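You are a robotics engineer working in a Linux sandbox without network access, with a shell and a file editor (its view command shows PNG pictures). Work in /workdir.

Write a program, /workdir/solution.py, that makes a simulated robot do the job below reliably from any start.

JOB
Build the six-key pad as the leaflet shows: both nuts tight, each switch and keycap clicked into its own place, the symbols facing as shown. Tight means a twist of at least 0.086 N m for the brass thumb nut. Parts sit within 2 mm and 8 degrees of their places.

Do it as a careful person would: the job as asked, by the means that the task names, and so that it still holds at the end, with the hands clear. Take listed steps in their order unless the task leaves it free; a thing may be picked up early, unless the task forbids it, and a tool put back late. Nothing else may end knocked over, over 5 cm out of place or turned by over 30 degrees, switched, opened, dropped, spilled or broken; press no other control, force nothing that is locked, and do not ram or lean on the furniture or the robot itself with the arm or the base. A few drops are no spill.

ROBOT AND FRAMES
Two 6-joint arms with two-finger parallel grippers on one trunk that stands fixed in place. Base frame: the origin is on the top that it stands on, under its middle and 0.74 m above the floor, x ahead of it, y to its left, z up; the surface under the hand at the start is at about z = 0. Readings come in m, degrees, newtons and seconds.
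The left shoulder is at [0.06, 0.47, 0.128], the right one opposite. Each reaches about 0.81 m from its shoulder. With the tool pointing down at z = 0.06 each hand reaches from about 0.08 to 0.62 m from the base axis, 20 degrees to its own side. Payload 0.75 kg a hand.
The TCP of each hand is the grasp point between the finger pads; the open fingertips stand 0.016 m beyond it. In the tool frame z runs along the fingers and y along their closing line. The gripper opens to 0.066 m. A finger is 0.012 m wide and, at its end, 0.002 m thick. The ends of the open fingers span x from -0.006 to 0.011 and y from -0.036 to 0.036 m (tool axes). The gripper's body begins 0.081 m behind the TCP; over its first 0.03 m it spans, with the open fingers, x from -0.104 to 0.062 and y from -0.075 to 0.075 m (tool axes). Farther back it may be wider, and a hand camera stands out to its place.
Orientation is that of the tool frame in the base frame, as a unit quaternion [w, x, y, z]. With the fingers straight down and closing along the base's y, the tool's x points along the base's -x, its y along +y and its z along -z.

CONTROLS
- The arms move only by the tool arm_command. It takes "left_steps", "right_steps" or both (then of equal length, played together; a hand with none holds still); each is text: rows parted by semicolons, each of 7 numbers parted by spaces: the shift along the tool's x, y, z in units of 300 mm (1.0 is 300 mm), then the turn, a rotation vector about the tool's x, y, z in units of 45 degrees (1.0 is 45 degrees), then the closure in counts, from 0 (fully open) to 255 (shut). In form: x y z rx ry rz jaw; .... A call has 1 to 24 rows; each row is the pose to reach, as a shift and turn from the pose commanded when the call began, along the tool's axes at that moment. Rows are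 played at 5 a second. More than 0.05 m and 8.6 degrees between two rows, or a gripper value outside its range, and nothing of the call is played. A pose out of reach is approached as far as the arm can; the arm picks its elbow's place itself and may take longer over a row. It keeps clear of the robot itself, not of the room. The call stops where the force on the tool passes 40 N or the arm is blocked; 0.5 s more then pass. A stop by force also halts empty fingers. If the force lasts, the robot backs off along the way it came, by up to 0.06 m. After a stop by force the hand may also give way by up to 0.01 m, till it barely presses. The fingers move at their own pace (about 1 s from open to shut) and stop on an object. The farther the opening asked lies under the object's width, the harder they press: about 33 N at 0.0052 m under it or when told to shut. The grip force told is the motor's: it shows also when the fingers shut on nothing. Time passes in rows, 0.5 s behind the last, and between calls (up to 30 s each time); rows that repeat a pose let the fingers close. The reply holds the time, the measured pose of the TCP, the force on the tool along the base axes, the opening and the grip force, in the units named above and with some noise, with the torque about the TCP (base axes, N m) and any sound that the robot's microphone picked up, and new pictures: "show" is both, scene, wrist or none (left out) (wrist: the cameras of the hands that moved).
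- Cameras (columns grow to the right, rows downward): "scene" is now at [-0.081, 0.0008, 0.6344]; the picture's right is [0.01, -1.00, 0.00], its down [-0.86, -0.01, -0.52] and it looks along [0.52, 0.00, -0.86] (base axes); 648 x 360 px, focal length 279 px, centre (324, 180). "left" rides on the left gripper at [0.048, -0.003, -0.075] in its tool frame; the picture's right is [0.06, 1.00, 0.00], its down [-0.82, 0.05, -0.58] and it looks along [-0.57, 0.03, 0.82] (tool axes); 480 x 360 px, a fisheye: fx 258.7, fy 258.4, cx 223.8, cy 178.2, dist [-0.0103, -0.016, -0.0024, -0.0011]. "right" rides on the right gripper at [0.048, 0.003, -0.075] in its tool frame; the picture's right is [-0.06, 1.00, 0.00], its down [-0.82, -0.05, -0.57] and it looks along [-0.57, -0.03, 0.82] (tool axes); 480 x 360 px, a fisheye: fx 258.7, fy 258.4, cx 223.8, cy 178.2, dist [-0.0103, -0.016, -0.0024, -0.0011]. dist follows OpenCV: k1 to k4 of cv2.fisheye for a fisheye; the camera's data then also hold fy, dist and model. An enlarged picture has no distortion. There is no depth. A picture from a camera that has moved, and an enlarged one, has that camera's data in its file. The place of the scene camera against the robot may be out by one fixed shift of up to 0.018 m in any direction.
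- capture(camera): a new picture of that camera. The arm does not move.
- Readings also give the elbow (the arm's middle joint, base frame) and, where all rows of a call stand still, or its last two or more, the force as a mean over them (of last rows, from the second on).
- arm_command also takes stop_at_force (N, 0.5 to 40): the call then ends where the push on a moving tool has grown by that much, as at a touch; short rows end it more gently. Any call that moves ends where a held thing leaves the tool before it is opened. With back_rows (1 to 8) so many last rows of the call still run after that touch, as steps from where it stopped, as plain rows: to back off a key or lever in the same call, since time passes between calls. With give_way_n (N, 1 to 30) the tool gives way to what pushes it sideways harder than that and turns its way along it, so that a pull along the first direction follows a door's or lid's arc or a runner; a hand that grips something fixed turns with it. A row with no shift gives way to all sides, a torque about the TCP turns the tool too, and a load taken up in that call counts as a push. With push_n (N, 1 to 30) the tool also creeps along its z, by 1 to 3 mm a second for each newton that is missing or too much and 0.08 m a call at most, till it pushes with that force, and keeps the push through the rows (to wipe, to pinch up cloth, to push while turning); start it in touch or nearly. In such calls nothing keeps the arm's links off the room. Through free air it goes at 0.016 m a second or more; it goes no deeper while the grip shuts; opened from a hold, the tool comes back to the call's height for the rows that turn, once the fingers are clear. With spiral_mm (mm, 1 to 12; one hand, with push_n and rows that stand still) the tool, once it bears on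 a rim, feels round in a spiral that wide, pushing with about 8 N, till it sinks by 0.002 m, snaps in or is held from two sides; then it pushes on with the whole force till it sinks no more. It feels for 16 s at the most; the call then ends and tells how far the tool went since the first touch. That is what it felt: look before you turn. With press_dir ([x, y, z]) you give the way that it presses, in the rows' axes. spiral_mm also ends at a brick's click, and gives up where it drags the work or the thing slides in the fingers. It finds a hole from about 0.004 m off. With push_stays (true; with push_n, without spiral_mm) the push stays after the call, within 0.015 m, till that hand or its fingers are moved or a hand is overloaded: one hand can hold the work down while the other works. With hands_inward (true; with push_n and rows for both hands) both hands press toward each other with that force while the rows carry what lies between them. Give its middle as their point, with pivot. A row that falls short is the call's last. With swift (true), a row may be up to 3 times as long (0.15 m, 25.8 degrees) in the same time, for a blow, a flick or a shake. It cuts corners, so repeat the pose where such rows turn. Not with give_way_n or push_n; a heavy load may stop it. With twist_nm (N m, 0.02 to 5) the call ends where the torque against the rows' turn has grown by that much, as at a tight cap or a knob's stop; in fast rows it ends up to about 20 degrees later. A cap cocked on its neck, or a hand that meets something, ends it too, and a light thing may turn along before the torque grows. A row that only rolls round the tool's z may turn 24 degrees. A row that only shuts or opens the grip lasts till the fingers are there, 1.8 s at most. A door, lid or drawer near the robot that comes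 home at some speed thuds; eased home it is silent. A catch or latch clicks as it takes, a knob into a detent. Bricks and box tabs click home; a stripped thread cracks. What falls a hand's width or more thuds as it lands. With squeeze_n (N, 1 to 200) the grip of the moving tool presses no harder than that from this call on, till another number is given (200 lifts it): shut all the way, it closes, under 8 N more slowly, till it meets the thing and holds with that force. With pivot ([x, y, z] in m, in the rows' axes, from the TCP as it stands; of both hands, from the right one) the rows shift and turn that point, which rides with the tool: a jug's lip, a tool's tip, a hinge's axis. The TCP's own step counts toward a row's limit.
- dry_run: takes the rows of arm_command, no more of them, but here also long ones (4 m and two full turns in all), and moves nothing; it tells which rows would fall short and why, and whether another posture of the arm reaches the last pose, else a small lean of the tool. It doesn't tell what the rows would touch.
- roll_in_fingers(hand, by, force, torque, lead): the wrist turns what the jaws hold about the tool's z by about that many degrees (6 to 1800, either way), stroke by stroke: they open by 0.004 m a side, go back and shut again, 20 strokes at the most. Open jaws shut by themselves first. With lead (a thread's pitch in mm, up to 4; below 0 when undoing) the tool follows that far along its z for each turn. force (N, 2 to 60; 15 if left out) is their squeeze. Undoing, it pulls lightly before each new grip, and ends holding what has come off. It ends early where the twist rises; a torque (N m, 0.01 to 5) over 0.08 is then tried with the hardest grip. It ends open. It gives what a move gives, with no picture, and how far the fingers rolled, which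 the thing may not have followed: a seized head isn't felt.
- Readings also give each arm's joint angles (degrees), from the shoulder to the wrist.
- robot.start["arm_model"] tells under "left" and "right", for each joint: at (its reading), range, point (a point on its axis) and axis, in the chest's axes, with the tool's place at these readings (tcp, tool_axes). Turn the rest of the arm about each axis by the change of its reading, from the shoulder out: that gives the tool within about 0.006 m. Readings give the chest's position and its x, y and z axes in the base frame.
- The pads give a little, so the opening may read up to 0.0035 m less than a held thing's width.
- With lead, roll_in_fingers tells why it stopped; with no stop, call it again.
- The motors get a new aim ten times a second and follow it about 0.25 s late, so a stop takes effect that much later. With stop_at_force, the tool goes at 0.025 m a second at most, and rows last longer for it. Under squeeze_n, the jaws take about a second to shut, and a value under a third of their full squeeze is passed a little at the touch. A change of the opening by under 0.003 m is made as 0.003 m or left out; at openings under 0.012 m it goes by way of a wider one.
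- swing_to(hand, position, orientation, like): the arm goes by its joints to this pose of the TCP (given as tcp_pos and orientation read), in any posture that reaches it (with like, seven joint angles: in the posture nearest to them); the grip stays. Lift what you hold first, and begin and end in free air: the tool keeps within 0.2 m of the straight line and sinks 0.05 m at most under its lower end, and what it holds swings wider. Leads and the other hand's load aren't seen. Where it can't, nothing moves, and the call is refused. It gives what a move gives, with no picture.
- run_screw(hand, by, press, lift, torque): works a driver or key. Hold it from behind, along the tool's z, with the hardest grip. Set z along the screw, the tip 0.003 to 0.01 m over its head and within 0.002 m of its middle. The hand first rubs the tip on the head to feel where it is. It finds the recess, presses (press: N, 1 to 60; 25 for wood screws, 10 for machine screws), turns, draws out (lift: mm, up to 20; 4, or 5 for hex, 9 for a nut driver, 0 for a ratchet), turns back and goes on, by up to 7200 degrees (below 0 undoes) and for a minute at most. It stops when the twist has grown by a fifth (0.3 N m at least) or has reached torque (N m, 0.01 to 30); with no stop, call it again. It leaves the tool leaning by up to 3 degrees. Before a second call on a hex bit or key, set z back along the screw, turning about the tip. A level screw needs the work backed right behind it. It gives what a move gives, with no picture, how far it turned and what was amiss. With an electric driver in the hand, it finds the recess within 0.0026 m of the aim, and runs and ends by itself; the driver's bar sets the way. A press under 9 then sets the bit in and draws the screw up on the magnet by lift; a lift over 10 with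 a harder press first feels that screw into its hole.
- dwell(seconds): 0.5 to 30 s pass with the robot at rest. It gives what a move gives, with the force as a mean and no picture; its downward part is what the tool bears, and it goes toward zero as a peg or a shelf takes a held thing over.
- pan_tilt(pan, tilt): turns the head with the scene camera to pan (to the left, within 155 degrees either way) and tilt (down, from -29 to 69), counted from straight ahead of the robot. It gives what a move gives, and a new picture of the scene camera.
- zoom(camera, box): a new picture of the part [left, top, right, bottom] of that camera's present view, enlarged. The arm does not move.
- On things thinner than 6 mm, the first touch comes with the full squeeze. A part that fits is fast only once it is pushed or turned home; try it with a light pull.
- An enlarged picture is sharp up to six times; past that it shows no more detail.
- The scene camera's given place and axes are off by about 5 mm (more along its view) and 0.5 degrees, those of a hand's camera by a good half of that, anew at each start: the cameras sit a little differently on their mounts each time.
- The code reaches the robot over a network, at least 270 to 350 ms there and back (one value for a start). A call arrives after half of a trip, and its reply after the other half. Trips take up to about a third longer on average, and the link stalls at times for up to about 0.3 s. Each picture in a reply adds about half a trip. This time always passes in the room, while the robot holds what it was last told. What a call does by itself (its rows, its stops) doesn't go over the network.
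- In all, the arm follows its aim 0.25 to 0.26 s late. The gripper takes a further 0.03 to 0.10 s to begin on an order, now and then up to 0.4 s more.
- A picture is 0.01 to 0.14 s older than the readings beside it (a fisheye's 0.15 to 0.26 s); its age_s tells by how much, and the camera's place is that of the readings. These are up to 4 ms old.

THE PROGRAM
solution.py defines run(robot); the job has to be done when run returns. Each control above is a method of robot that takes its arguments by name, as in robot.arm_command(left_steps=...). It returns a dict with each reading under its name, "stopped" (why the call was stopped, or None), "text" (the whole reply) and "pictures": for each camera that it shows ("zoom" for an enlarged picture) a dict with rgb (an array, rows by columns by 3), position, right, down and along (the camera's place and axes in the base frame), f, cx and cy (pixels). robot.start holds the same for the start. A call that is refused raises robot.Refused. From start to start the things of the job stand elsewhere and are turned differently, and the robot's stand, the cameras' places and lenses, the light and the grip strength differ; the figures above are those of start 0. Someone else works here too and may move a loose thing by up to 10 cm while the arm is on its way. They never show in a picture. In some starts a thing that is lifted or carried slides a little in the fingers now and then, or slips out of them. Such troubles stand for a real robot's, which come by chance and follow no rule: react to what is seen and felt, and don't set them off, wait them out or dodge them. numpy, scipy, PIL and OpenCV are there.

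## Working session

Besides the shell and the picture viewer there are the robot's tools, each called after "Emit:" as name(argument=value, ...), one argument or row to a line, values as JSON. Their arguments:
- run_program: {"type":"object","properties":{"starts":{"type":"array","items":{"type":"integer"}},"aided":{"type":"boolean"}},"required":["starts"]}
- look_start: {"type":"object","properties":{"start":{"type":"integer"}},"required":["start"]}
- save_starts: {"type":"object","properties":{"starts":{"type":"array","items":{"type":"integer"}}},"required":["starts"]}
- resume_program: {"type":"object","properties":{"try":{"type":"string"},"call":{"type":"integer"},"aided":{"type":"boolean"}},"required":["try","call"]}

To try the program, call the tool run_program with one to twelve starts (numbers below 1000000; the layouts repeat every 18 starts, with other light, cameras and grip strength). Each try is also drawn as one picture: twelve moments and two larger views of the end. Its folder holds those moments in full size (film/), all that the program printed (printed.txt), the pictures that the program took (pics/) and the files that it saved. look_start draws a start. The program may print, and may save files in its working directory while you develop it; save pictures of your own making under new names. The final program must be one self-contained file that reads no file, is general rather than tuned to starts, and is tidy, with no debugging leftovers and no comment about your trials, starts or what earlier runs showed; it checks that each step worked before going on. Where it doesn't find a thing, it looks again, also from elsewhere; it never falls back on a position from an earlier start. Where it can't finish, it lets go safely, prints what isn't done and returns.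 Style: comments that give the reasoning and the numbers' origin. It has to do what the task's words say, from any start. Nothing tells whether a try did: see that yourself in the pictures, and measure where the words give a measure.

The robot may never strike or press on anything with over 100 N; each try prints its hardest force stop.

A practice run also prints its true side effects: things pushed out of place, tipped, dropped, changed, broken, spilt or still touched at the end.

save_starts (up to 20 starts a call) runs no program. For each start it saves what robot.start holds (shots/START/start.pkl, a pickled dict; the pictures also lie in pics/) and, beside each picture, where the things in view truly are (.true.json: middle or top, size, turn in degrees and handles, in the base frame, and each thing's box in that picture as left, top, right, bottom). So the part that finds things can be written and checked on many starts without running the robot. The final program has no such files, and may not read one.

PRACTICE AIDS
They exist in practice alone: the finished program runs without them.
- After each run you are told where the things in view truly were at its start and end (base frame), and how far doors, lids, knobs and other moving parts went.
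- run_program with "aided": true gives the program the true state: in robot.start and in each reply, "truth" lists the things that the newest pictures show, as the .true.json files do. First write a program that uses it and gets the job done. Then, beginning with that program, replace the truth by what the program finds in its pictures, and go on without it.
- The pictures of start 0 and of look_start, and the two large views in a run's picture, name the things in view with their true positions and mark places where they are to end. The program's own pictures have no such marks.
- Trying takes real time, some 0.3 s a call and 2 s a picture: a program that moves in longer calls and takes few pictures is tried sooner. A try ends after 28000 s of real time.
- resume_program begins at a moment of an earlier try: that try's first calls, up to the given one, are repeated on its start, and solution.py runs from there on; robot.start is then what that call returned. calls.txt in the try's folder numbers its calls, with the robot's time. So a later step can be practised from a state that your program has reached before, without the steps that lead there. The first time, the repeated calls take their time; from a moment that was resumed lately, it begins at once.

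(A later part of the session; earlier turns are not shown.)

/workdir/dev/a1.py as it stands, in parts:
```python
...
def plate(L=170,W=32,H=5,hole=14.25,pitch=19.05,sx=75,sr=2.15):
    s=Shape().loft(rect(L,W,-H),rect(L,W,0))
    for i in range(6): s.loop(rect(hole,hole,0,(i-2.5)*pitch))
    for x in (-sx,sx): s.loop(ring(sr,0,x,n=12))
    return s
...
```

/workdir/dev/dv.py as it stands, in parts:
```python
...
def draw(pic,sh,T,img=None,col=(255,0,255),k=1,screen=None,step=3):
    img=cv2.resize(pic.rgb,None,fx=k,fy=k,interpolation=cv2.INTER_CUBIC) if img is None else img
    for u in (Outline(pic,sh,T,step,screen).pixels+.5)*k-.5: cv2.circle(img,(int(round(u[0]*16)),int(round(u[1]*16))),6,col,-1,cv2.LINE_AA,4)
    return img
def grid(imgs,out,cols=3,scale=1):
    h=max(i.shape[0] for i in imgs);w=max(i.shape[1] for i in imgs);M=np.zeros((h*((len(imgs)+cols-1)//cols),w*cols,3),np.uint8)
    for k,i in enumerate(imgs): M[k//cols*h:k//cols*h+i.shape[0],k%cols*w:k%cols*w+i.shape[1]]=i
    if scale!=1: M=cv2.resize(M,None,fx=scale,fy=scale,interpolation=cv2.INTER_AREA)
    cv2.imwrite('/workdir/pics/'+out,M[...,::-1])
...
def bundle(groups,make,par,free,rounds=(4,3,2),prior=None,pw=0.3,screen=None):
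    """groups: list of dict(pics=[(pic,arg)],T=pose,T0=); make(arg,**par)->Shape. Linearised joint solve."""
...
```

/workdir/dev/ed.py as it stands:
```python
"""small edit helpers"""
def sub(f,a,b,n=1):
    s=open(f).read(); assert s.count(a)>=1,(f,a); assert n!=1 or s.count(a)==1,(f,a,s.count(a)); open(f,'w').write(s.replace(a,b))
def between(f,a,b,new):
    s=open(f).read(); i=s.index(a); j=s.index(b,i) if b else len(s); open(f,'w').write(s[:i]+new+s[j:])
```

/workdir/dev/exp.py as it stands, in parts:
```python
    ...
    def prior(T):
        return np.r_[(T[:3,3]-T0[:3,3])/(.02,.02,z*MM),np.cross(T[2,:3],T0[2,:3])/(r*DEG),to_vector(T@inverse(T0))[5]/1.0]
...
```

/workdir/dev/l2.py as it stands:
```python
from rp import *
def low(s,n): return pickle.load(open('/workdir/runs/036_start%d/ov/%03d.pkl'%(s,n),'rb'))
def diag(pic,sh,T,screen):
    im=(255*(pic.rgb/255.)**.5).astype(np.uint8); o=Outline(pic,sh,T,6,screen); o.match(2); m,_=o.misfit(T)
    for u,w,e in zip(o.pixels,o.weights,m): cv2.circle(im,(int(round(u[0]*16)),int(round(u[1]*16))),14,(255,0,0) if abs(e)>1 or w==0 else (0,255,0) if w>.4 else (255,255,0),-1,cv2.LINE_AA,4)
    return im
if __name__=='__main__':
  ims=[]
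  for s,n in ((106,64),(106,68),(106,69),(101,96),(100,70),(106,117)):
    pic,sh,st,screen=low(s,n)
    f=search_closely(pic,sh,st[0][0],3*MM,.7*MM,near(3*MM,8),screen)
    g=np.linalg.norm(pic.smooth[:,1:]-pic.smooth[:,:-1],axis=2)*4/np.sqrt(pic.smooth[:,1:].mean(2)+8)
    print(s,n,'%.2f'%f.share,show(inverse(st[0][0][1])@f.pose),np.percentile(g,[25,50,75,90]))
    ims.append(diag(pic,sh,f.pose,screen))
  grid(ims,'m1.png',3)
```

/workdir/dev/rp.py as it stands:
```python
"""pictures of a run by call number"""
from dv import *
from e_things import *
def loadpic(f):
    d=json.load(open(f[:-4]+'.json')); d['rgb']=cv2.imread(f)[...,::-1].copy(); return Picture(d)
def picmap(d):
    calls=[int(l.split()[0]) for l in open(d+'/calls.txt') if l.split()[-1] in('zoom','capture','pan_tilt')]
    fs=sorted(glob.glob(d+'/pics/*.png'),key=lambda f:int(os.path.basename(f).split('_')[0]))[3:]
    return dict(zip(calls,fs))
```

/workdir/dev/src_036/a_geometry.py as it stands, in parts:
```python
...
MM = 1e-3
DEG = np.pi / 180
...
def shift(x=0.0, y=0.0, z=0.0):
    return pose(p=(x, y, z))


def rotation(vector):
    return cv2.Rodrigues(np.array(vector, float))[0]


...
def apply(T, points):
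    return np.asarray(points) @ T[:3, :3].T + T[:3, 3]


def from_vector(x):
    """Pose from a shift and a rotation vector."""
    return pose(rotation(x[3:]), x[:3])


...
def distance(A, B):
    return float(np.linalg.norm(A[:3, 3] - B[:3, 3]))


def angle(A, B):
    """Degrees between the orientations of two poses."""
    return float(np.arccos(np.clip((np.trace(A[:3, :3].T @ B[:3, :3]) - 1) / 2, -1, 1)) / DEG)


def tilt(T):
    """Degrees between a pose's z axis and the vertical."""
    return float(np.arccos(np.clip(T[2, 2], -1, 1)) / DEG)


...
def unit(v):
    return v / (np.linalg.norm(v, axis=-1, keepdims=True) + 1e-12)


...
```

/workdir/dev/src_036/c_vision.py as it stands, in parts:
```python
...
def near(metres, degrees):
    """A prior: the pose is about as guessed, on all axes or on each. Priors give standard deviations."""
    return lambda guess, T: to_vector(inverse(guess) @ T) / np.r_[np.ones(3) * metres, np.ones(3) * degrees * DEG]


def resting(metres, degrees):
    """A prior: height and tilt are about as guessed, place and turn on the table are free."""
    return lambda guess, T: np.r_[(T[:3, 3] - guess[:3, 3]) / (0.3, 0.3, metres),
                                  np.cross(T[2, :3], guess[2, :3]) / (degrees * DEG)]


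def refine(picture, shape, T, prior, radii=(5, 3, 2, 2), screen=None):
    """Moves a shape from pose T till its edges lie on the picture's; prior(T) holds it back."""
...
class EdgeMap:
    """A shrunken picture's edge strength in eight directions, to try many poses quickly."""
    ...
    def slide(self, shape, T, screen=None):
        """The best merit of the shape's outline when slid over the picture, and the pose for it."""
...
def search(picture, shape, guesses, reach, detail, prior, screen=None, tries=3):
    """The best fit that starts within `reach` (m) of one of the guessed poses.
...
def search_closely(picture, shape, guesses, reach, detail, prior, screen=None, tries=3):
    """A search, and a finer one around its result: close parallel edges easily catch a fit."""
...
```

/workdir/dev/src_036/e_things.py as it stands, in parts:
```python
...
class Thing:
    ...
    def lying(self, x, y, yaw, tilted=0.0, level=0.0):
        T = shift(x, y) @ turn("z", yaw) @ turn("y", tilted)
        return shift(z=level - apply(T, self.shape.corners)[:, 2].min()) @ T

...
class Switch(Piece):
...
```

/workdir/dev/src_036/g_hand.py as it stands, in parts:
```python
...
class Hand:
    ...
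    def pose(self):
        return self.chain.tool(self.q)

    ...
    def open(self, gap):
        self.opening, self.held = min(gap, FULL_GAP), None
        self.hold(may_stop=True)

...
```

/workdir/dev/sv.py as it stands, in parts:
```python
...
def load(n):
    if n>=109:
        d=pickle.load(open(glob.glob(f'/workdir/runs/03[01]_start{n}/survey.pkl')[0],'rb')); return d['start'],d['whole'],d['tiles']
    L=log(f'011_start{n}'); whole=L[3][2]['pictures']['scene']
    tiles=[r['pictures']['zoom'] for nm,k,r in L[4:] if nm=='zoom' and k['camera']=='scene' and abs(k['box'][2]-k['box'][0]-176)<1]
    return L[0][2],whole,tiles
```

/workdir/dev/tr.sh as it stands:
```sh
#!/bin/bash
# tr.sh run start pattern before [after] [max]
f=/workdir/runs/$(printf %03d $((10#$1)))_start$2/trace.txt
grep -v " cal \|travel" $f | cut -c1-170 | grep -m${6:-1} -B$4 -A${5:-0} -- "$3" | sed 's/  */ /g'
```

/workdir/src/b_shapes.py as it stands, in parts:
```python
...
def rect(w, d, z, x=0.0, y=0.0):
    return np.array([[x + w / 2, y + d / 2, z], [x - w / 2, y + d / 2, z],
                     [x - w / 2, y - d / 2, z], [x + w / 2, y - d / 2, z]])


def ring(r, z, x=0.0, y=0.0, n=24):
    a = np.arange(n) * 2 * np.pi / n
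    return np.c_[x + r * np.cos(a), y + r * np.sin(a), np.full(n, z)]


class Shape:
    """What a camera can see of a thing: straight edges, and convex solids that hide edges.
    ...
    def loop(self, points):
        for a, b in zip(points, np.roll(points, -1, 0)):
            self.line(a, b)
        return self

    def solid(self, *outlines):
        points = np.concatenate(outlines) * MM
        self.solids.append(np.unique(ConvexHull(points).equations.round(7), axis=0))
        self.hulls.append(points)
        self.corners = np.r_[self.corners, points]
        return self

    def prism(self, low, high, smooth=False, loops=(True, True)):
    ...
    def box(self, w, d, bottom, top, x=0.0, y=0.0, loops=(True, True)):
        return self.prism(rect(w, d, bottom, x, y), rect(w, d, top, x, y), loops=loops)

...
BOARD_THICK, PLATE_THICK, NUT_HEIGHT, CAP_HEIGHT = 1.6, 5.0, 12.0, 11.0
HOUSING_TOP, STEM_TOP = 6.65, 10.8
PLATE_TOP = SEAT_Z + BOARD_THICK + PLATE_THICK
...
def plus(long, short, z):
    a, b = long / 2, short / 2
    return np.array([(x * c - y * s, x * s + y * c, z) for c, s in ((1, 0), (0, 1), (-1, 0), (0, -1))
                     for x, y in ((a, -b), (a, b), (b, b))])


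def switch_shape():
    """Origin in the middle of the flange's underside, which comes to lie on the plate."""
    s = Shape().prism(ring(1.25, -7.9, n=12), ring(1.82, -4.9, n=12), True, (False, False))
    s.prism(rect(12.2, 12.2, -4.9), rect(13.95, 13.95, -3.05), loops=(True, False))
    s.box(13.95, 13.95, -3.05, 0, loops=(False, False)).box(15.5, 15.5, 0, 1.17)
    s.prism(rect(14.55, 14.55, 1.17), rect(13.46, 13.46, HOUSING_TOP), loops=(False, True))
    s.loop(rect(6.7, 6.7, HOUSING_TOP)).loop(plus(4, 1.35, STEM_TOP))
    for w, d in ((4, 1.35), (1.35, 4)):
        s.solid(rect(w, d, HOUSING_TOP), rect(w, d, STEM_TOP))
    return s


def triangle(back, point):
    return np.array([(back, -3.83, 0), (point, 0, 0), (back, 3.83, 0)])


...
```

View /workdir/pics/m1.png

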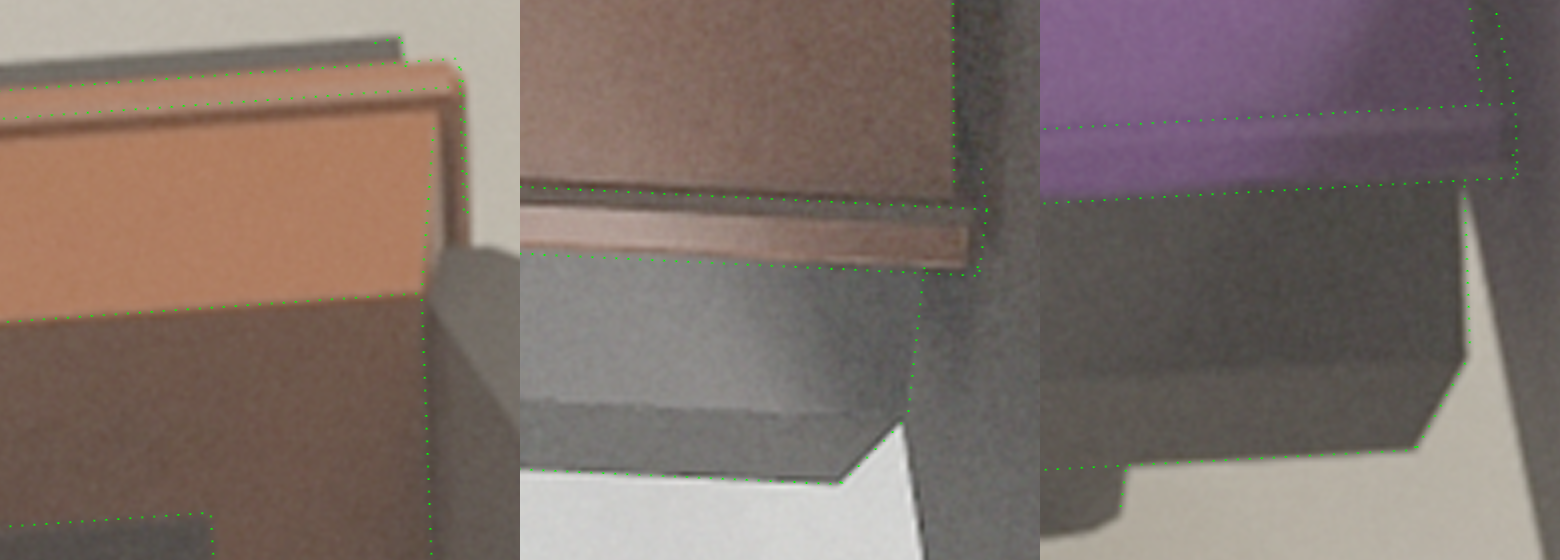

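```bash
cd /workdir/dev; cat > l6.py <<'E'
from l2 import *
import time,glob
def variant(k,fl=15.5,hb=14.55):
    s = Shape().prism(ring(1.25, -7.9, n=12), ring(1.82, -4.9, n=12), True, (False, False))
    s.prism(rect(12.2, 12.2, -4.9), rect(13.95, 13.95, -3.05), loops=(True, False))
    s.box(13.95, 13.95, -3.05, 0, loops=(False, False)).box(fl, fl, 0, 1.17,loops=(True,k==0))
    s.prism(rect(hb, hb, 1.17), rect(13.46, 13.46, HOUSING_TOP), loops=(k>=2, True))
    s.loop(rect(6.7, 6.7, HOUSING_TOP)).loop(plus(4, 1.35, STEM_TOP))
    for w, d in ((4, 1.35), (1.35, 4)):
        if k>=3: s.prism(rect(w, d, HOUSING_TOP), rect(w, d, STEM_TOP),True,(False,False))
        else: s.solid(rect(w, d, HOUSING_TOP), rect(w, d, STEM_TOP))
    return s
def switch_lows():
    out=[]
    for f in sorted(glob.glob('/workdir/runs/03[3-6]_start*/ov/*.pkl')):
        pic,sh,st,screen=pickle.load(open(f,'rb'))
        if len(sh.edges)==len(Switch.blank.edges) and abs(sh.radius-Switch.blank.radius)<1e-4: out.append((f.split('/')[3][:3]+':'+f.split('/')[3][9:]+':'+f[-7:-4],pic,st,screen))
    return out
def brute(pic,sh,G,screen):
    e=EdgeMap(pic,3,40); sight=unit(G[:3,3]-pic.pose[:3,3]); ax=pic.pose[:3,0]
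    R=[e.slide(sh,shift(*sight*d*MM)@pose(rotation(ax*a*DEG)@G[:3,:3],G[:3,3]),screen) for d in np.arange(-6,6.1,1.5) for a in range(-12,13,2)]
    R.sort(key=lambda r:-r[0])
    return sorted((refine(pic,sh,T,partial(near(3*MM,8),G),(6,4,3,2,2),screen) for m,T in R[:14]),key=lambda f:-f.share)
if __name__=='__main__':
    C=switch_lows(); print([c[0] for c in C])
    for name,pic,st,screen in C:
        if len(st)!=2 or len(st[0][0])!=3: continue
        G=st[0][0][1]; row=[]
        for k in range(4):
            sh=variant(k); F=brute(pic,sh,G,screen); wrong=[f.share for f in F if distance(f.pose,F[0].pose)>.7*MM]
            f=search_closely(pic,sh,st[0][0],3*MM,.7*MM,near(3*MM,8),screen)
            row.append('%.2f/%.2f(%d) s%.2f'%(F[0].share,max(wrong,default=0),len(wrong),f.share))
        print(name,' | '.join(row))
E
python l6.py
```

```text
['034:105:102', '034:105:106', '034:105:108', '034:105:187', '034:105:215', '036:100:070', '036:101:096', '036:101:122', '036:101:143', '036:101:148', '036:104:108', '036:106:031', '036:106:034', '036:106:037', '036:106:039', '036:106:059', '036:106:060', '036:106:064', '036:106:065', '036:106:068', '036:106:069', '036:106:082', '036:106:083', '036:106:117', '036:106:125', '036:106:158', '036:113:097', '036:113:098', '036:113:099', '036:113:100', '036:114:155', '036:114:156', '036:117:043', '036:117:046', '036:117:108']
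034:105:102 0.74/0.70(9) s0.68 | 0.86/0.73(5) s0.64 | 0.77/0.64(6) s0.63 | 0.77/0.62(6) s0.63
034:105:106 0.81/0.67(9) s0.68 | 0.87/0.69(5) s0.60 | 0.79/0.63(7) s0.59 | 0.77/0.60(6) s0.77
034:105:108 0.75/0.72(5) s0.44 | 0.86/0.69(5) s0.86 | 0.81/0.00(0) s0.81 | 0.81/0.00(0) s0.80
034:105:187 0.77/0.71(7) s0.64 | 0.87/0.68(8) s0.66 | 0.81/0.60(1) s0.81 | 0.78/0.57(1) s0.78
034:105:215 0.74/0.72(6) s0.58 | 0.84/0.65(3) s0.83 | 0.74/0.55(3) s0.57 | 0.74/0.63(3) s0.57
036:100:070 0.74/0.00(0) s0.56 | 0.74/0.00(0) s0.73 | 0.70/0.00(0) s0.72 | 0.70/0.00(0) s0.73
036:101:096 0.69/0.00(0) s0.43 | 0.70/0.56(1) s0.70 | 0.70/0.00(0) s0.70 | 0.68/0.00(0) s0.67
036:101:122 0.69/0.63(6) s0.65 | 0.65/0.62(13) s0.60 | 0.60/0.37(1) s0.60 | 0.61/0.00(0) s0.60
036:101:143 0.70/0.65(6) s0.67 | 0.77/0.62(12) s0.60 | 0.79/0.52(4) s0.77 | 0.77/0.50(4) s0.75
036:101:148 0.68/0.61(4) s0.68 | 0.75/0.65(8) s0.75 | 0.66/0.65(11) s0.65 | 0.67/0.65(11) s0.64
036:104:108 0.67/0.63(5) s0.67 | 0.76/0.00(0) s0.77 | 0.76/0.50(4) s0.76 | 0.77/0.54(2) s0.77
036:106:031 0.64/0.00(0) s0.64 | 0.73/0.00(0) s0.73 | 0.69/0.38(1) s0.68 | 0.71/0.00(0) s0.70
036:106:034 0.71/0.63(8) s0.66 | 0.81/0.63(8) s0.62 | 0.71/0.00(0) s0.71 | 0.70/0.00(0) s0.69
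036:106:037 0.68/0.58(3) s0.68 | 0.72/0.58(4) s0.72 | 0.66/0.61(5) s0.61 | 0.65/0.58(5) s0.58
036:106:039 0.65/0.51(2) s0.64 | 0.64/0.52(5) s0.65 | 0.62/0.47(2) s0.61 | 0.62/0.47(2) s0.61
036:106:060 0.66/0.53(4) s0.66 | 0.75/0.47(2) s0.74 | 0.65/0.00(0) s0.65 | 0.62/0.00(0) s0.62
036:106:064 0.54/0.43(8) s0.43 | 0.61/0.49(11) s0.48 | 0.60/0.49(5) s0.47 | 0.60/0.43(4) s0.45
036:106:065 0.55/0.49(12) s0.54 | 0.64/0.56(13) s0.53 | 0.62/0.51(4) s0.48 | 0.61/0.47(3) s0.48
036:106:068 0.62/0.49(7) s0.50 | 0.69/0.58(8) s0.58 | 0.61/0.00(0) s0.61 | 0.60/0.00(0) s0.60
036:106:069 0.61/0.48(6) s0.45 | 0.68/0.57(8) s0.54 | 0.61/0.55(1) s0.61 | 0.61/0.00(0) s0.61
036:106:082 0.69/0.66(7) s0.68 | 0.80/0.61(8) s0.63 | 0.70/0.61(2) s0.70 | 0.70/0.61(2) s0.70
036:106:083 0.67/0.63(4) s0.68 | 0.78/0.58(5) s0.78 | 0.68/0.56(4) s0.68 | 0.68/0.57(4) s0.67
036:106:117 0.57/0.00(0) s0.56 | 0.65/0.00(0) s0.65 | 0.59/0.00(0) s0.59 | 0.62/0.00(0) s0.61
036:106:125 0.63/0.47(5) s0.63 | 0.71/0.57(7) s0.58 | 0.66/0.00(0) s0.61 | 0.65/0.00(0) s0.61
036:117:043 0.68/0.00(0) s0.68 | 0.80/0.00(0) s0.79 | 0.75/0.00(0) s0.75 | 0.78/0.00(0) s0.78
036:117:046 0.68/0.50(9) s0.67 | 0.75/0.57(9) s0.58 | 0.68/0.00(0) s0.68 | 0.66/0.00(0) s0.66
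```

```bash
cd /workdir/dev; cat > l7.py <<'E'
from l6 import *
def make(_,fl,fz,hb,hz,ht,lo,loz,lb,lbz,win,winz,pl,pw,st):
    s = Shape().prism(ring(1.25, -7.9, n=12), ring(1.82, -4.9, n=12), True, (False, False))
    s.prism(rect(lb, lb, lbz), rect(lo, lo, loz), loops=(True, False))
    s.box(lo, lo, loz, fz, loops=(False, False)).box(fl, fl, fz, hz,loops=(True,False))
    s.prism(rect(hb, hb, hz), rect(ht, ht, HOUSING_TOP))
    s.loop(rect(win, win, winz)).loop(plus(pl, pw, st))
    for w, d in ((pl, pw), (pw, pl)):
        s.prism(rect(w, d, HOUSING_TOP), rect(w, d, st),True,(False,False))
    return s
if __name__=='__main__':
    C=switch_lows(); G=[]
    for name,pic,st,screen in C:
        if len(st)!=2 or len(st[0][0])!=3: continue
        f=brute(pic,variant(3),st[0][0][1],screen)[0]
        G.append(dict(pics=[(pic,0)],T=f.pose,screen=screen,name=name,G=st[0][0]))
    par=dict(fl=15.5,fz=0,hb=14.55,hz=1.17,ht=13.46,lo=13.95,loz=-3.05,lb=12.2,lbz=-4.9,win=6.7,winz=6.65,pl=4,pw=1.35,st=10.8)
    par=bundle(G,make,par,[k for k in par if k!='ht'],rounds=(3,3,2,2))
    pickle.dump((G,par),open('l7.pkl','wb'))
E
python l7.py
```

```text
{'fl': (15.65, 0.01), 'fz': (0.05, 0.01), 'hb': (14.75, 0.01), 'hz': (1.07, 0.01), 'lo': (14.0, 0.02), 'loz': (-3.27, 0.04), 'lb': (12.24, 0.03), 'lbz': (-5.04, 0.01), 'win': (6.72, 0.01), 'winz': (6.86, 0.01), 'pl': (4.03, 0.01), 'pw': (1.36, 0.01), 'st': (10.94, 0.01)} share [0.61 0.69 0.78 0.92]
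```

```bash
cd /workdir/dev; python - <<'E'
from ed import *
between('../src/b_shapes.py','def switch_shape','def triangle','''def switch_shape():
    """Origin in the middle of the flange's underside, which comes to lie on the plate."""
    s = Shape().prism(ring(1.25, -7.9, n=12), ring(1.82, -5.05, n=12), True, (False, False))
    s.prism(rect(12.24, 12.24, -5.05), rect(14, 14, -3.27), loops=(True, False))
    s.box(14, 14, -3.27, 0, loops=(False, False)).box(15.62, 15.62, 0.04, 1.07, loops=(True, False))
    s.prism(rect(14.75, 14.75, 1.07), rect(13.46, 13.46, HOUSING_TOP))
    s.loop(rect(6.72, 6.72, HOUSING_TOP + 0.2)).loop(plus(4, 1.35, STEM_TOP))
    for w, d in ((4, 1.35), (1.35, 4)):
        s.prism(rect(w, d, HOUSING_TOP), rect(w, d, STEM_TOP), True, (False, False))
    return s


''')
sub('../src/b_shapes.py','HOUSING_TOP, STEM_TOP = 6.65, 10.8','HOUSING_TOP, STEM_TOP = 6.65, 10.93')
E
cat > l8.py <<'E'
from l2 import *
import time
G,par=pickle.load(open('l7.pkl','rb')); sh=Switch.blank
def closely(picture, shape, guesses, reach, detail, prior, screen=None, tries=3,mode=0):
    fit = search(picture, shape, guesses, reach, detail, prior, screen, tries)
    guess = min(guesses, key=lambda T: angle(T, fit.pose))
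    grain = picture.grain(fit.pose[:3, 3])
    step = 4 * grain / shape.radius
    for rnd in range(1+(mode>=2)):
        sight = fit.pose[:3, 3] - picture.pose[:3, 3]
        ks=(-1,1) if mode%2==0 else (-2,-1,1,2)
        nearby = [fit.pose] + [shift(*sight * s*step) @ fit.pose for s in ks]
        nearby += [fit.pose @ pose(rotation(axis * s*step)) for axis in np.eye(3) for s in (-1, 1)]
        if mode>=4:
            edges=EdgeMap(picture,2.0,12)
            nearby=[shift(*sight*s*step)@pose(rotation(picture.pose[:3,0]*a*step)@fit.pose[:3,:3],fit.pose[:3,3]) for s in(-1.5,-.75,0,.75,1.5) for a in (-2,0,2)]
            ranked=sorted((edges.slide(shape,T,screen) for T in nearby),key=lambda r:-r[0])
            finer=max((refine(picture,shape,T,partial(prior,guess),(3,2,2),screen) for _,T in ranked[:3 if mode==4 else 6]),key=lambda f:f.share)
        else:
            finer = search(picture, shape, nearby, 16 * grain, 2.5 * grain, lambda _, T: prior(guess, T), screen)
        better=finer.share>fit.share+.02
        fit=max(fit, finer, key=lambda found: found.share)
        if not better: break
    return fit
rng=np.random.default_rng(0)
for mode in range(6):
    t=time.time(); bad=[]; sh_=[]; rng=np.random.default_rng(0)
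    for g in G:
        pic=g['pics'][0][0]
        for rep in range(3):
            D=from_vector(rng.normal(size=6)*np.r_[[.7*MM]*3,[1.5*DEG]*3])
            f=closely(pic,sh,[T@D for T in g['G']],3*MM,.7*MM,near(3*MM,8),g['screen'],mode=mode)
            e=distance(f.pose,g['T'])*1e3
            if e>.5: bad.append('%s %.1f %.2f'%(g['name'][4:],e,f.share))
            else: sh_.append(f.share)
    print(mode,'%.2fs each'%((time.time()-t)/len(G)/3),len(bad),np.percentile(sh_,[0,25,50]),bad[:12])
E
OMP_NUM_THREADS=1 python l8.py
```

```text
0 0.30s each 36 [0.66 0.74 0.79] ['105:102 2.0 0.69', '105:102 1.9 0.68', '105:102 1.9 0.68', '105:106 1.8 0.65', '105:106 1.9 0.69', '105:106 1.9 0.69', '105:215 2.0 0.66', '101:096 0.7 0.70', '101:096 0.7 0.70', '101:122 1.2 0.51', '101:122 0.8 0.55', '101:122 1.0 0.52']
1 0.33s each 34 [0.66 0.74 0.79] ['105:102 2.0 0.69', '105:102 1.9 0.68', '105:102 1.9 0.68', '105:106 1.8 0.65', '105:106 1.9 0.69', '105:106 1.9 0.69', '105:215 2.0 0.66', '101:096 0.7 0.70', '101:096 0.7 0.70', '101:122 1.2 0.51', '101:122 0.8 0.55', '101:122 1.0 0.52']
2 0.35s each 36 [0.66 0.74 0.79] ['105:102 2.0 0.69', '105:102 1.9 0.68', '105:102 1.9 0.68', '105:106 1.8 0.65', '105:106 1.9 0.69', '105:106 1.9 0.69', '105:215 2.0 0.66', '101:096 0.7 0.70', '101:096 0.7 0.70', '101:122 1.2 0.51', '101:122 0.8 0.55', '101:122 1.0 0.52']
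3 0.38s each 34 [0.66 0.74 0.79] ['105:102 2.0 0.69', '105:102 1.9 0.68', '105:102 1.9 0.68', '105:106 1.8 0.65', '105:106 1.9 0.69', '105:106 1.9 0.69', '105:215 2.0 0.66', '101:096 0.7 0.70', '101:096 0.7 0.70', '101:122 1.2 0.51', '101:122 0.8 0.55', '101:122 1.0 0.52']
4 0.40s each 8 [0.65 0.71 0.79] ['101:096 0.7 0.70', '101:148 0.9 0.70', '101:148 0.9 0.70', '101:148 0.9 0.70', '106:031 0.8 0.62', '106:031 0.7 0.62', '106:031 0.8 0.62', '117:043 0.5 0.69']
5 0.50s each 9 [0.65 0.71 0.79] ['101:096 0.7 0.71', '101:096 0.7 0.70', '101:148 0.9 0.70', '101:148 0.9 0.70', '101:148 0.9 0.70', '106:031 0.8 0.63', '106:031 0.8 0.62', '106:031 0.8 0.62', '117:043 0.5 0.69']
```

```bash
cd /workdir/dev; python - <<'E'
from ed import *
between('../src/c_vision.py','def search_closely',None,'''def search_closely(picture, shape, guesses, reach, detail, prior, screen=None, tries=3):
    """A search, and finer ones around its result.

    Close parallel edges easily catch a fit a little too near, too far or too tilted.
    """
    fit = search(picture, shape, guesses, reach, detail, prior, screen, tries)
    prior = partial(prior, min(guesses, key=lambda T: angle(T, fit.pose)))
    step = 3 * picture.grain(fit.pose[:3, 3]) / shape.radius        # moves the outline by about three pixels
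    tilts = [np.eye(3)] + [rotation(axis * s * step) for axis in picture.pose[:3, :2].T for s in (-2.7, 2.7)]
    edges = EdgeMap(picture, 2.0, 12)
    for _ in range(3):
        R, place, before = fit.pose[:3, :3], fit.pose[:3, 3], fit.share
        nearby = [pose(tilted @ R, place + (place - picture.pose[:3, 3]) * s * step) for s in range(-2, 3) for tilted in tilts]
        ranked = sorted((edges.slide(shape, T, screen) for T in nearby), key=lambda found: -found[0])
        fit = max(fit, *(refine(picture, shape, T, prior, (3, 2, 2), screen) for _, T in ranked[:3]), key=lambda fit: fit.share)
        if fit.share < before + 0.02:
            break
    return fit
''')
E
cat > l9.py <<'E'
from l2 import *
import time,glob,l8old
G,par=pickle.load(open('l7.pkl','rb')); sh=Switch.blank
t=time.time(); bad=[]; sh_=[]; rng=np.random.default_rng(0)
for g in G:
    pic=g['pics'][0][0]
    for rep in range(3):
        D=from_vector(rng.normal(size=6)*np.r_[[.7*MM]*3,[1.5*DEG]*3])
        f=search_closely(pic,sh,[T@D for T in g['G']],3*MM,.7*MM,near(3*MM,8),g['screen'])
        e=distance(f.pose,g['T'])*1e3
        if e>.5: bad.append('%s %.1f %.2f'%(g['name'][4:],e,f.share))
        else: sh_.append(f.share)
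print('%.2fs each'%((time.time()-t)/len(G)/3),len(bad),np.percentile(sh_,[0,25,50]),bad[:12])
for f in sorted(glob.glob('/workdir/runs/036_start*/ov/*.pkl')):
    pic,sh,st,screen=pickle.load(open(f,'rb'))
    kind='switch' if abs(sh.radius-.0111)<3e-4 and len(sh.edges)<80 and len(sh.edges)>55 else 'cap' if len(sh.edges)==12 else 'nut' if len(sh.edges)==88 else 'e%d'%len(sh.edges)
    if kind=='switch' and len(st[0][0])==3 and len(st)==2: continue
    if kind=='switch': sh=Switch.blank
    r=[]
    for fn in (l8old.closely,search_closely):
        t=time.time(); x=fn(pic,sh,st[0][0],st[0][1],max(.7*MM,sh.radius/80),near(3*MM,8) if len(st)>1 else resting(MM,.3),screen); r.append((x,time.time()-t))
    print(f[23:26],f[-7:-4],kind,len(st),'%.2f/%d %.1fs -> %.2f %.1fs'%(r[0][0].share,r[0][0].count,r[0][1],r[1][0].share,r[1][1]),'d %.1f'%(distance(r[0][0].pose,r[1][0].pose)*1e3))
E
cat > l8old.py <<'E'
from l2 import *
def closely(picture, shape, guesses, reach, detail, prior, screen=None, tries=3):
    fit = search(picture, shape, guesses, reach, detail, prior, screen, tries)
    guess = min(guesses, key=lambda T: angle(T, fit.pose))
    grain = picture.grain(fit.pose[:3, 3])
    step = 4 * grain / shape.radius         # moves the outline by about four pixels
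    sight = fit.pose[:3, 3] - picture.pose[:3, 3]
    nearby = [fit.pose] + [shift(*sight * s) @ fit.pose for s in (-step, step)]
    nearby += [fit.pose @ pose(rotation(axis * s)) for axis in np.eye(3) for s in (-step, step)]
    finer = search(picture, shape, nearby, 16 * grain, 2.5 * grain, lambda _, T: prior(guess, T), screen)
    return max(fit, finer, key=lambda found: found.share)
E
OMP_NUM_THREADS=1 python l9.py
```

```text
0.46s each 14 [0.62 0.73 0.79] ['101:096 0.7 0.70', '101:122 0.8 0.55', '101:148 0.9 0.71', '101:148 0.9 0.70', '106:031 0.7 0.62', '106:031 0.8 0.62', '106:064 2.2 0.54', '106:064 2.2 0.54', '106:064 0.6 0.54', '106:065 2.3 0.56', '106:065 2.3 0.56', '106:065 2.3 0.56']
100 070 e60 2 0.56/398 0.3s -> 0.61 0.4s d 0.2
101 096 e60 2 0.43/211 0.5s -> 0.44 0.5s d 0.4
101 122 e60 2 0.65/403 0.5s -> 0.65 0.6s d 0.0
101 128 cap 2 0.62/282 0.1s -> 0.62 0.2s d 0.0
101 133 cap 2 0.65/279 0.4s -> 0.65 0.4s d 0.0
101 143 e60 2 0.67/332 0.2s -> 0.69 0.2s d 2.5
101 148 e60 2 0.68/376 0.5s -> 0.68 0.8s d 0.0
101 152 e269 1 0.68/427 0.5s -> 0.73 1.6s d 1.0
102 079 e60 1 1.00/46 0.2s -> 1.00 0.3s d 0.0
102 080 e60 1 0.98/45 0.2s -> 1.00 0.3s d 1.0
102 086 e60 1 1.00/49 0.2s -> 1.00 0.3s d 0.0
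102 087 e60 1 1.00/48 0.2s -> 1.00 0.3s d 0.0
102 095 e60 1 1.00/47 0.2s -> 1.00 0.3s d 0.0
102 096 e60 1 1.00/44 0.2s -> 1.00 0.3s d 0.0
102 102 e60 1 0.85/46 0.2s -> 0.92 0.8s d 1.0
102 103 e60 1 0.84/45 0.2s -> 0.89 0.5s d 0.1
102 109 e60 1 1.00/48 0.2s -> 1.00 0.3s d 0.0
102 110 e60 1 1.00/47 0.2s -> 1.00 0.3s d 0.0
102 116 e60 1 1.00/49 0.2s -> 1.00 0.3s d 0.0
102 117 e60 1 0.85/46 0.2s -> 0.85 0.3s d 0.0
102 123 e60 1 1.00/48 0.2s -> 1.00 0.3s d 0.0
102 124 e60 1 1.00/48 0.2s -> 1.00 0.6s d 0.1
104 005 e176 1 0.64/73 0.3s -> 0.62 0.3s d 7.4
104 006 e176 1 0.41/28 0.2s -> 0.41 0.3s d 0.0
104 108 e60 2 0.67/333 0.2s -> 0.67 0.3s d 0.0
106 031 e60 2 0.64/324 0.2s -> 0.63 0.2s d 0.0
106 034 e60 2 0.66/342 0.2s -> 0.72 0.4s d 3.0
106 037 e60 2 0.68/375 0.4s -> 0.72 0.7s d 0.1
106 039 e60 2 0.64/368 0.3s -> 0.64 0.4s d 0.0
106 043 cap 3 0.68/266 0.1s -> 0.68 0.1s d 0.0
106 059 e60 3 0.65/518 0.2s -> 0.65 0.3s d 0.0
106 060 e60 2 0.66/473 0.3s -> 0.66 0.3s d 0.0
106 064 e60 2 0.43/407 0.2s -> 0.54 0.4s d 2.2
106 065 e60 2 0.54/364 0.2s -> 0.55 0.2s d 0.0
106 068 e60 2 0.50/367 0.2s -> 0.61 0.4s d 2.9
106 069 e60 2 0.45/368 0.2s -> 0.62 0.4s d 2.8
106 082 e60 2 0.68/382 0.3s -> 0.69 0.4s d 0.0
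106 083 e60 2 0.68/383 0.4s -> 0.67 0.5s d 0.0
106 097 cap 2 0.66/283 0.2s -> 0.66 0.2s d 0.0
106 098 cap 2 0.67/280 0.3s -> 0.68 0.4s d 0.0
106 100 cap 2 0.51/287 0.3s -> 0.61 0.5s d 3.7
106 101 cap 2 0.58/281 0.1s -> 0.58 0.2s d 0.0
106 104 cap 2 0.59/283 0.2s -> 0.60 0.2s d 0.0
106 107 cap 2 0.62/283 0.3s -> 0.62 0.4s d 0.0
106 110 cap 2 0.54/296 0.3s -> 0.64 0.8s d 1.2
106 117 e60 2 0.56/386 0.3s -> 0.56 0.3s d 0.2
106 125 e60 2 0.63/379 0.2s -> 0.63 0.3s d 0.0
106 136 e166 1 0.67/411 0.4s -> 0.67 0.6s d 0.0
106 158 e60 3 0.66/493 0.2s -> 0.66 0.3s d 0.6
107 032 e60 1 1.00/46 0.2s -> 1.00 0.3s d 0.0
107 033 e60 1 1.00/47 0.2s -> 1.00 0.3s d 0.0
107 039 e60 1 1.00/45 0.2s -> 1.00 0.3s d 0.0
107 040 e60 1 0.98/48 0.2s -> 0.98 0.3s d 0.0
107 048 e60 1 0.98/47 0.2s -> 0.98 0.3s d 0.0
107 049 e60 1 0.96/18 0.2s -> 0.96 0.5s d 0.1
107 057 e60 1 1.00/45 0.2s -> 1.00 0.2s d 0.0
107 058 e60 1 1.00/43 0.2s -> 1.00 0.2s d 0.0
107 066 e60 1 1.00/47 0.2s -> 1.00 0.2s d 0.0
107 067 e60 1 0.98/48 0.2s -> 0.98 0.2s d 0.0
107 075 e60 1 1.00/42 0.2s -> 1.00 0.2s d 0.0
107 076 e60 1 1.00/42 0.2s -> 1.00 0.2s d 0.0
107 084 e60 1 1.00/45 0.2s -> 1.00 0.2s d 0.0
107 085 e60 1 1.00/46 0.2s -> 1.00 0.2s d 0.0
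108 100 cap 2 0.64/267 0.3s -> 0.64 0.3s d 0.0
108 129 cap 3 0.68/232 0.2s -> 0.69 0.2s d 0.0
108 130 cap 3 0.65/351 0.2s -> 0.65 0.2s d 0.0
108 162 cap 2 0.66/252 0.3s -> 0.60 0.4s d 0.7
108 164 cap 2 0.59/303 0.4s -> 0.59 0.4s d 0.0
108 172 cap 2 0.59/303 0.4s -> 0.59 0.4s d 0.0
113 097 e60 3 0.65/342 0.3s -> 0.71 0.5s d 0.2
113 098 e60 3 0.32/315 0.2s -> 0.33 0.3s d 0.9
113 099 e60 3 0.31/298 0.2s -> 0.31 0.2s d 0.3
113 100 e60 3 0.47/300 0.2s -> 0.46 0.2s d 0.5
114 061 cap 2 0.44/239 0.3s -> 0.73 0.6s d 3.5
114 100 cap 2 0.56/234 0.3s -> 0.56 0.3s d 0.0
114 108 cap 2 0.59/252 0.3s -> 0.59 0.3s d 0.0
114 112 cap 2 0.60/262 0.3s -> 0.60 0.3s d 0.2
114 116 cap 2 0.65/249 0.3s -> 0.65 0.3s d 0.1
114 144 cap 3 0.64/269 0.2s -> 0.64 0.2s d 0.0
114 145 cap 3 0.56/345 0.2s -> 0.57 0.2s d 0.0
114 154 cap 2 0.64/324 0.2s -> 0.86 0.4s d 1.5
114 155 e60 3 0.67/417 0.2s -> 0.67 0.2s d 0.0
114 156 e60 3 0.66/480 0.3s -> 0.68 0.2s d 0.1
117 003 e272 2 0.16/383 0.2s -> 0.16 0.2s d 0.0
117 043 e60 2 0.68/327 0.2s -> 0.68 0.2s d 0.0
117 046 e60 2 0.67/414 0.2s -> 0.68 0.4s d 0.0
117 090 cap 2 0.59/253 0.3s -> 0.59 0.3s d 0.0
117 094 cap 2 0.56/216 0.3s -> 0.56 0.5s d 0.0
117 097 cap 2 0.47/340 0.3s -> 0.47 0.3s d 0.1
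117 106 cap 2 0.43/248 0.3s -> 0.42 0.3s d 0.8
117 108 e60 3 0.66/354 0.2s -> 0.65 0.2s d 0.0
```

```bash
cd /workdir/dev; python - <<'E'
from ed import *
between('../src/c_vision.py','    tilts = [np.eye(3)]',None,'''    edges = EdgeMap(picture, 2.0, 12)
    for _ in range(3):
        R, place = fit.pose[:3, :3], fit.pose[:3, 3]
        nearby = [pose(rotation(picture.pose[:3, 0] * tip * step) @ R, place + (place - picture.pose[:3, 3]) * away * step)
                  for away in range(-2, 3) for tip in (-2.7, 0, 2.7)]
        ranked = sorted((edges.slide(shape, T, screen) for T in nearby), key=lambda found: -found[0])
        finer = max((refine(picture, shape, T, prior, (3, 2, 2), screen) for _, T in ranked[:4]), key=lambda found: found.share)
        if finer.share < fit.share + 0.015:
            break
        fit = finer
    return fit
''')
E
sed -i '/^for f in sorted/,$d' l9.py; OMP_NUM_THREADS=1 python l9.py; cat > l10.py <<'E'
from l2 import *
ims=[]
for n in (97,98,99,100):
    pic,sh,st,screen=low(113,n); sh=Switch.blank
    im=(255*(pic.rgb/255.)**.5).astype(np.uint8); ims.append(draw(pic,sh,st[0][0][1],im,screen=screen))
    for (g,re),pr in zip(st,(resting(1.5 * MM, 2),resting(2 * MM, 3),near(6 * MM, 15))):
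        f=search_closely(pic,sh,g,re,.7*MM,pr,screen); print(n,len(g),re,'%.2f'%f.share,'tilt %.0f'%tilt(f.pose),f.pose[:3,3]*1e3,'guess',g[0][:3,3]*1e3,'%.0f'%tilt(g[0]),'low %.1f'%(apply(g[0],sh.corners)[:,2].min()*1e3))
grid(ims,'m1.png',4,.8)
E
python l10.py; ./tr.sh 36 113 "ov97" 6 30 | cut -c1-200
```

```text
0.41s each 7 [0.65 0.71 0.79] ['101:096 0.7 0.70', '101:148 0.9 0.71', '101:148 0.9 0.70', '101:148 0.8 0.80', '106:031 0.8 0.62', '106:031 0.8 0.61', '106:031 0.8 0.62']
97 3 0.01 0.60 tilt 107 [ 44.93 -63.85   7.32] guess [ 45.85 -62.05   7.14] 106 low -1.2
97 72 0.014 0.76 tilt 101 [ 44.73 -63.87   8.11] guess [ 44.69 -62.1    6.72] 101 low -1.2
97 270 0.014 0.47 tilt 123 [ 45.46 -63.81   5.88] guess [ 45.28 -62.1    6.75] 0 low -1.2
98 3 0.01 0.44 tilt 123 [ 45.47 -62.68   6.17] guess [ 46.11 -63.69   6.35] 122 low -2.9
98 72 0.014 0.35 tilt 142 [ 48.05 -62.82   5.04] guess [ 45.01 -63.73   4.96] 101 low -2.9
98 270 0.014 0.44 tilt 157 [ 49.88 -62.6    3.19] guess [ 45.6  -63.73   4.98] 0 low -2.9
99 3 0.01 0.43 tilt 123 [ 45.35 -62.75   6.15] guess [ 47.29 -63.9    6.63] 122 low -2.6
99 72 0.014 0.46 tilt 98 [ 41.06 -63.16   6.35] guess [ 46.2  -63.94   5.25] 101 low -2.6
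99 270 0.014 0.76 tilt 103 [ 44.52 -62.83   6.68] guess [ 46.78 -63.94   5.27] 0 low -2.6
100 3 0.01 0.45 tilt 123 [ 45.19 -62.71   6.2 ] guess [ 47.28 -63.89   6.63] 121 low -2.6
100 72 0.014 0.33 tilt 29 [ 48.71 -62.56   5.41] guess [ 46.18 -63.93   5.27] 101 low -2.6
100 270 0.014 0.41 tilt 162 [ 50.4  -62.67   9.69] guess [ 46.77 -63.93   5.29] 0 low -2.6
[ 551 964.2] whole [ 0.14 0.02 0. 0. 0. -0.02]
[ 552 964.2] pad ov95 0.99/329 [ 0.19 -0.03 0.33 -0. -0.04 0.04]
[ 552 964.2] ===== red switch cpu 87
[ 552 964.2] grasp right move 4.3 open 27 [1.37 0. 2.06]
[ 556 978.0] loose ov96 0.69/344 [ 0.98 -1.54 -1.16 -0.73 4.88 -0.03] at [ 45.85 -62.05 7.14] tilt 106 colour [61. 23. 22.] med [139. 136. 126.] misfit 1.8
[ 556 978.0] grasp left move 4.7 open 27 [1.24 0. 2.17]
[ 562 999.1] LOW ov97 0.55/337
[ 562 999.1] loose ov97 0.55/337 [ 0.79 1.66 0.13 0.9 16.33 0.03] at [ 46.11 -63.69 6.35] tilt 122 colour [nan nan nan] med [127. 123. 116.] misfit nan
[ 562 999.1] grasp right move 3.4 open 20 [ 1.11 -0. 2.26]
[ 567 1016.3] LOW ov98 NONE
[ 567 1016.3] PRINT The red switch: it is not where it was last seen.
[ 567 1016.3] free hands
[ 577 1025.8] survey missing [] base [ 190.89 -105.18 -0.04 0.07 0.03 78.39]
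[ 577 1025.8] ===== red switch cpu 96
[ 577 1025.8] grasp right move 2.8 open 23 [ 1.13 -0. 2.25]
[ 580 1039.7] LOW ov99 NONE
[ 580 1039.7] PRINT The red switch: it is not where it was last seen.
[ 580 1039.7] free hands
[ 590 1049.2] survey missing [] base [ 190.89 -105.17 -0.08 0.13 0.05 78.4 ]
[ 590 1049.2] ===== red switch cpu 101
[ 590 1049.2] grasp right move 2.9 open 23 [ 1.13 -0. 2.25]
[ 593 1062.9] LOW ov100 NONE
[ 593 1062.9] PRINT The red switch: it is not where it was last seen.
[ 593 1062.9] free hands
[ 603 1072.3] survey missing [] base [ 190.89 -105.16 -0.12 0.19 0.07 78.41]
[ 603 1072.3] PRINT gave up the red switch cannot be fitted
```

View /workdir/pics/m1.png

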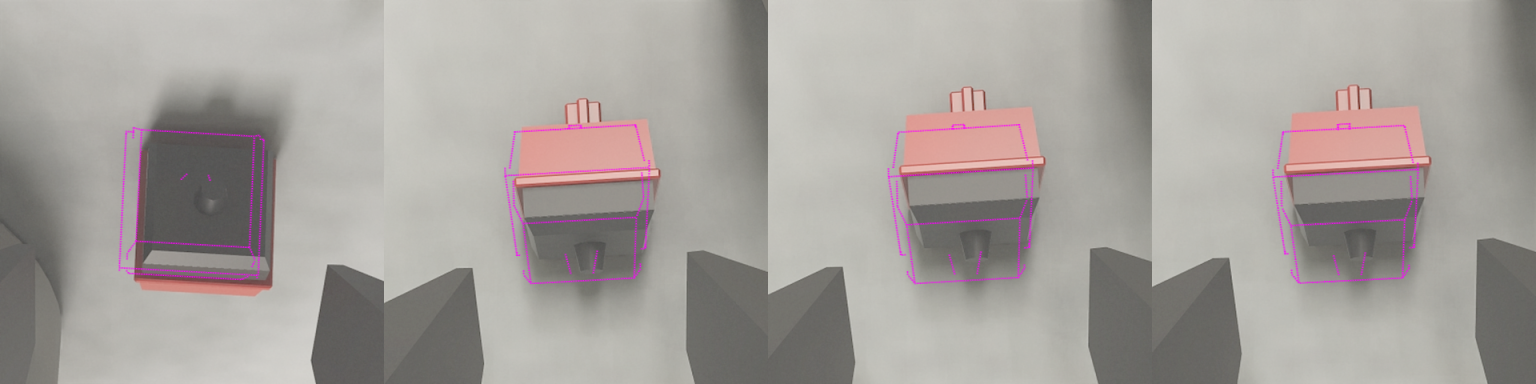

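```bash
cd /workdir/dev; cat > l10.py <<'E'
from l2 import *
import time
P=kit()[4]
for n in (97,98,99,100):
    pic,sh,st,screen=low(113,n); sh=Switch.blank; T=st[0][0][1]
    for stepy,det,tries in ((15,.7,3),(15,.7,8),(10,.7,3),(10,.7,8),(15,1.,3),(15,1.,8),(15,.5,8)):
        g=[]
        for tilted in P.rests:
            for yaw in range(0,360,stepy):
                U=P.lying(0,0,yaw,tilted,0); g.append(shift(*(apply(T,P.middle)-apply(U,P.middle))[:2])@U)
        t=time.time(); f=search_closely(pic,sh,g,.014,det*MM,resting(2*MM,3),screen,tries); print('%d: %.2f %3.0f %.1fs'%(n,f.share,tilt(f.pose),time.time()-t),end=' | ')
    print()
E
OMP_NUM_THREADS=1 python l10.py
```

```text
97: 0.76 101 0.4s | 97: 0.76 101 0.5s | 97: 0.76 101 0.3s | 97: 0.76 101 0.4s | 97: 0.76 101 0.4s | 97: 0.76 101 0.7s | 97: 0.76 101 0.6s | 
98: 0.31 138 0.5s | 98: 0.58  97 0.6s | 98: 0.29  27 0.5s | 98: 0.58  97 0.6s | 98: 0.31 138 0.5s | 98: 0.59  98 0.7s | 98: 0.77 102 0.5s | 
99: 0.34 141 0.4s | 99: 0.58  98 0.5s | 99: 0.60  98 0.5s | 99: 0.58  98 0.6s | 99: 0.35  29 0.5s | 99: 0.59  98 0.5s | 99: 0.58  98 0.5s | 
100: 0.34  29 0.5s | 100: 0.32 144 0.6s | 100: 0.33  29 0.6s | 100: 0.36 141 0.5s | 100: 0.35 141 0.3s | 100: 0.35 141 0.5s | 100: 0.76 102 0.5s | 
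```

```bash
cd /workdir/dev; sed -i 's/for stepy,det,tries in .*/for stepy,det,tries in ((15,.7,12),(15,.7,24),(15,.5,12),(15,.4,12),(15,.3,12),(10,.5,12),(10,.35,6)):/' l10.py; OMP_NUM_THREADS=1 python l10.py; for d in .5 .35; do sed "s/3\*MM,.7\*MM/3*MM,$d*MM/" l9.py > l9b.py; OMP_NUM_THREADS=1 python l9b.py; done
```

```text
97: 0.76 101 0.6s | 97: 0.76 101 1.2s | 97: 0.76 101 0.8s | 97: 0.76 101 0.7s | 97: 0.76 101 0.8s | 97: 0.76 101 0.8s | 97: 0.77 101 0.6s | 
98: 0.58  97 0.7s | 98: 0.58  98 0.9s | 98: 0.77 102 0.7s | 98: 0.77 102 0.6s | 98: 0.79 102 0.8s | 98: 0.77 102 0.7s | 98: 0.77 102 0.6s | 
99: 0.58  98 0.7s | 99: 0.58  98 1.1s | 99: 0.58  98 0.7s | 99: 0.75 102 0.6s | 99: 0.78 102 0.7s | 99: 0.76 102 0.6s | 99: 0.77 102 0.5s | 
100: 0.59  97 0.5s | 100: 0.59  97 0.9s | 100: 0.76 102 0.6s | 100: 0.77 102 0.6s | 100: 0.78 102 0.6s | 100: 0.76 102 0.6s | 100: 0.78 102 0.7s | 
0.38s each 6 [0.65 0.71 0.78] ['101:148 0.8 0.79', '101:148 0.9 0.71', '101:148 0.9 0.72', '106:031 0.8 0.62', '106:031 0.6 0.63', '106:031 0.8 0.62']
0.37s each 9 [0.65 0.71 0.78] ['101:096 0.7 0.69', '101:096 0.7 0.68', '101:148 0.9 0.70', '101:148 0.9 0.70', '101:148 0.8 0.71', '106:031 0.8 0.62', '106:031 0.8 0.62', '106:031 0.6 0.63', '117:043 0.5 0.69']
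```

```bash
cd /workdir; grep -h -i -B6 -A4 "robot's body\|would meet" runs/036_start100/trace.txt | cut -c1-260 | head -90; grep -l "would meet" runs/0[23]*/trace.txt
```

```text
[ 798 1168.5] PRINT The green switch: it is not home.
[ 798 1168.5] free hands
[ 801 1177.4]   travel left [300.   451.01 190.  ] [  7. -21. 115.  -3.  87.   2.]
[ 811 1177.4] survey missing [] base [311.58  97.38  -0.02   0.01  -0.03 -89.69]
[ 811 1177.4] ===== purple switch cpu 123
[ 811 1177.4]   grasp left move 2.7 open 20 [ 1.84 -0.    1.39]
[ 812 1191.4]     * arm_command ["left hand out of reach, approached as far as the arm can: row 17 (row 17: the arm would meet the robot's body; short by 0.027 m and 0.0 degrees)"]
[ 812 1191.4]   travel left [179.71 406.88  35.24] [ 47. -31. 150. -14.  69. -52.]
[ 814 1192.7]   loose ov123 0.89/207 [-0.25  0.24  1.42 -1.56 -1.9   0.2 ] at [181.11 413.43   7.94] tilt 99 colour [ 99.  55. 123.] med [130. 128. 130.] misfit 1.4
[ 814 1192.7]   grasp left move 3.1 open 20 [ 1.67 -0.    1.7 ]
[ 815 1196.5]   travel left [179.37 402.76  33.42] [ 57. -21. 147. -20.  73. -37.]
[ 817 1197.8]   loose ov124 0.79/243 [-0.31  0.21 -0.41 -0.07  1.38  0.55] at [180.85 413.1    8.31] tilt 101 colour [109.  61. 136.] med [132. 127. 129.] misfit 1.8
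[ 817 1197.8]   grasp left move 3.0 open 20 [ 1.64 -0.    1.74]
[ 818 1200.9]   travel left [179.35 402.41  33.77] [ 57. -21. 147. -20.  73. -37.]
[ 820 1202.4]   loose ov125 0.80/241 [-0.15 -0.07 -0.16 -0.04  0.3   0.1 ] at [180.9  412.97   8.48] tilt 101 colour [110.  62. 138.] med [138. 133. 135.] misfit 1.9
[ 823 1206.2]   loose ov126 0.83/258 [ 0.08  0.06  0.24  0.04 -0.06  0.04] at [180.87 413.19   8.36] tilt 101 colour [117.  66. 146.] med [120. 115. 117.] misfit 2.1
[ 824 1209.4]   * arm_command ["left hand out of reach, approached as far as the arm can: row 8 (row 8: the arm would meet the robot's body; short by 0.003 m and 0.0 degrees)"]
[ 826 1212.3]     * arm_command ["left hand out of reach, approached as far as the arm can: row 3 (row 3: the arm would meet the robot's body; short by 0.003 m and 0.0 degrees)"]
[ 840 1232.9]   settle [ 14.73   8.02 -33.    -1.18  -0.46   1.12]
[ 840 1232.9] PRINT The purple switch: the fingers do not get round it.
[ 840 1232.9] free hands
[ 843 1240.5]   travel left [300.   451.01 190.  ] [  6. -21. 109.  -3.  93.   0.]
runs/036_start100/trace.txt
```

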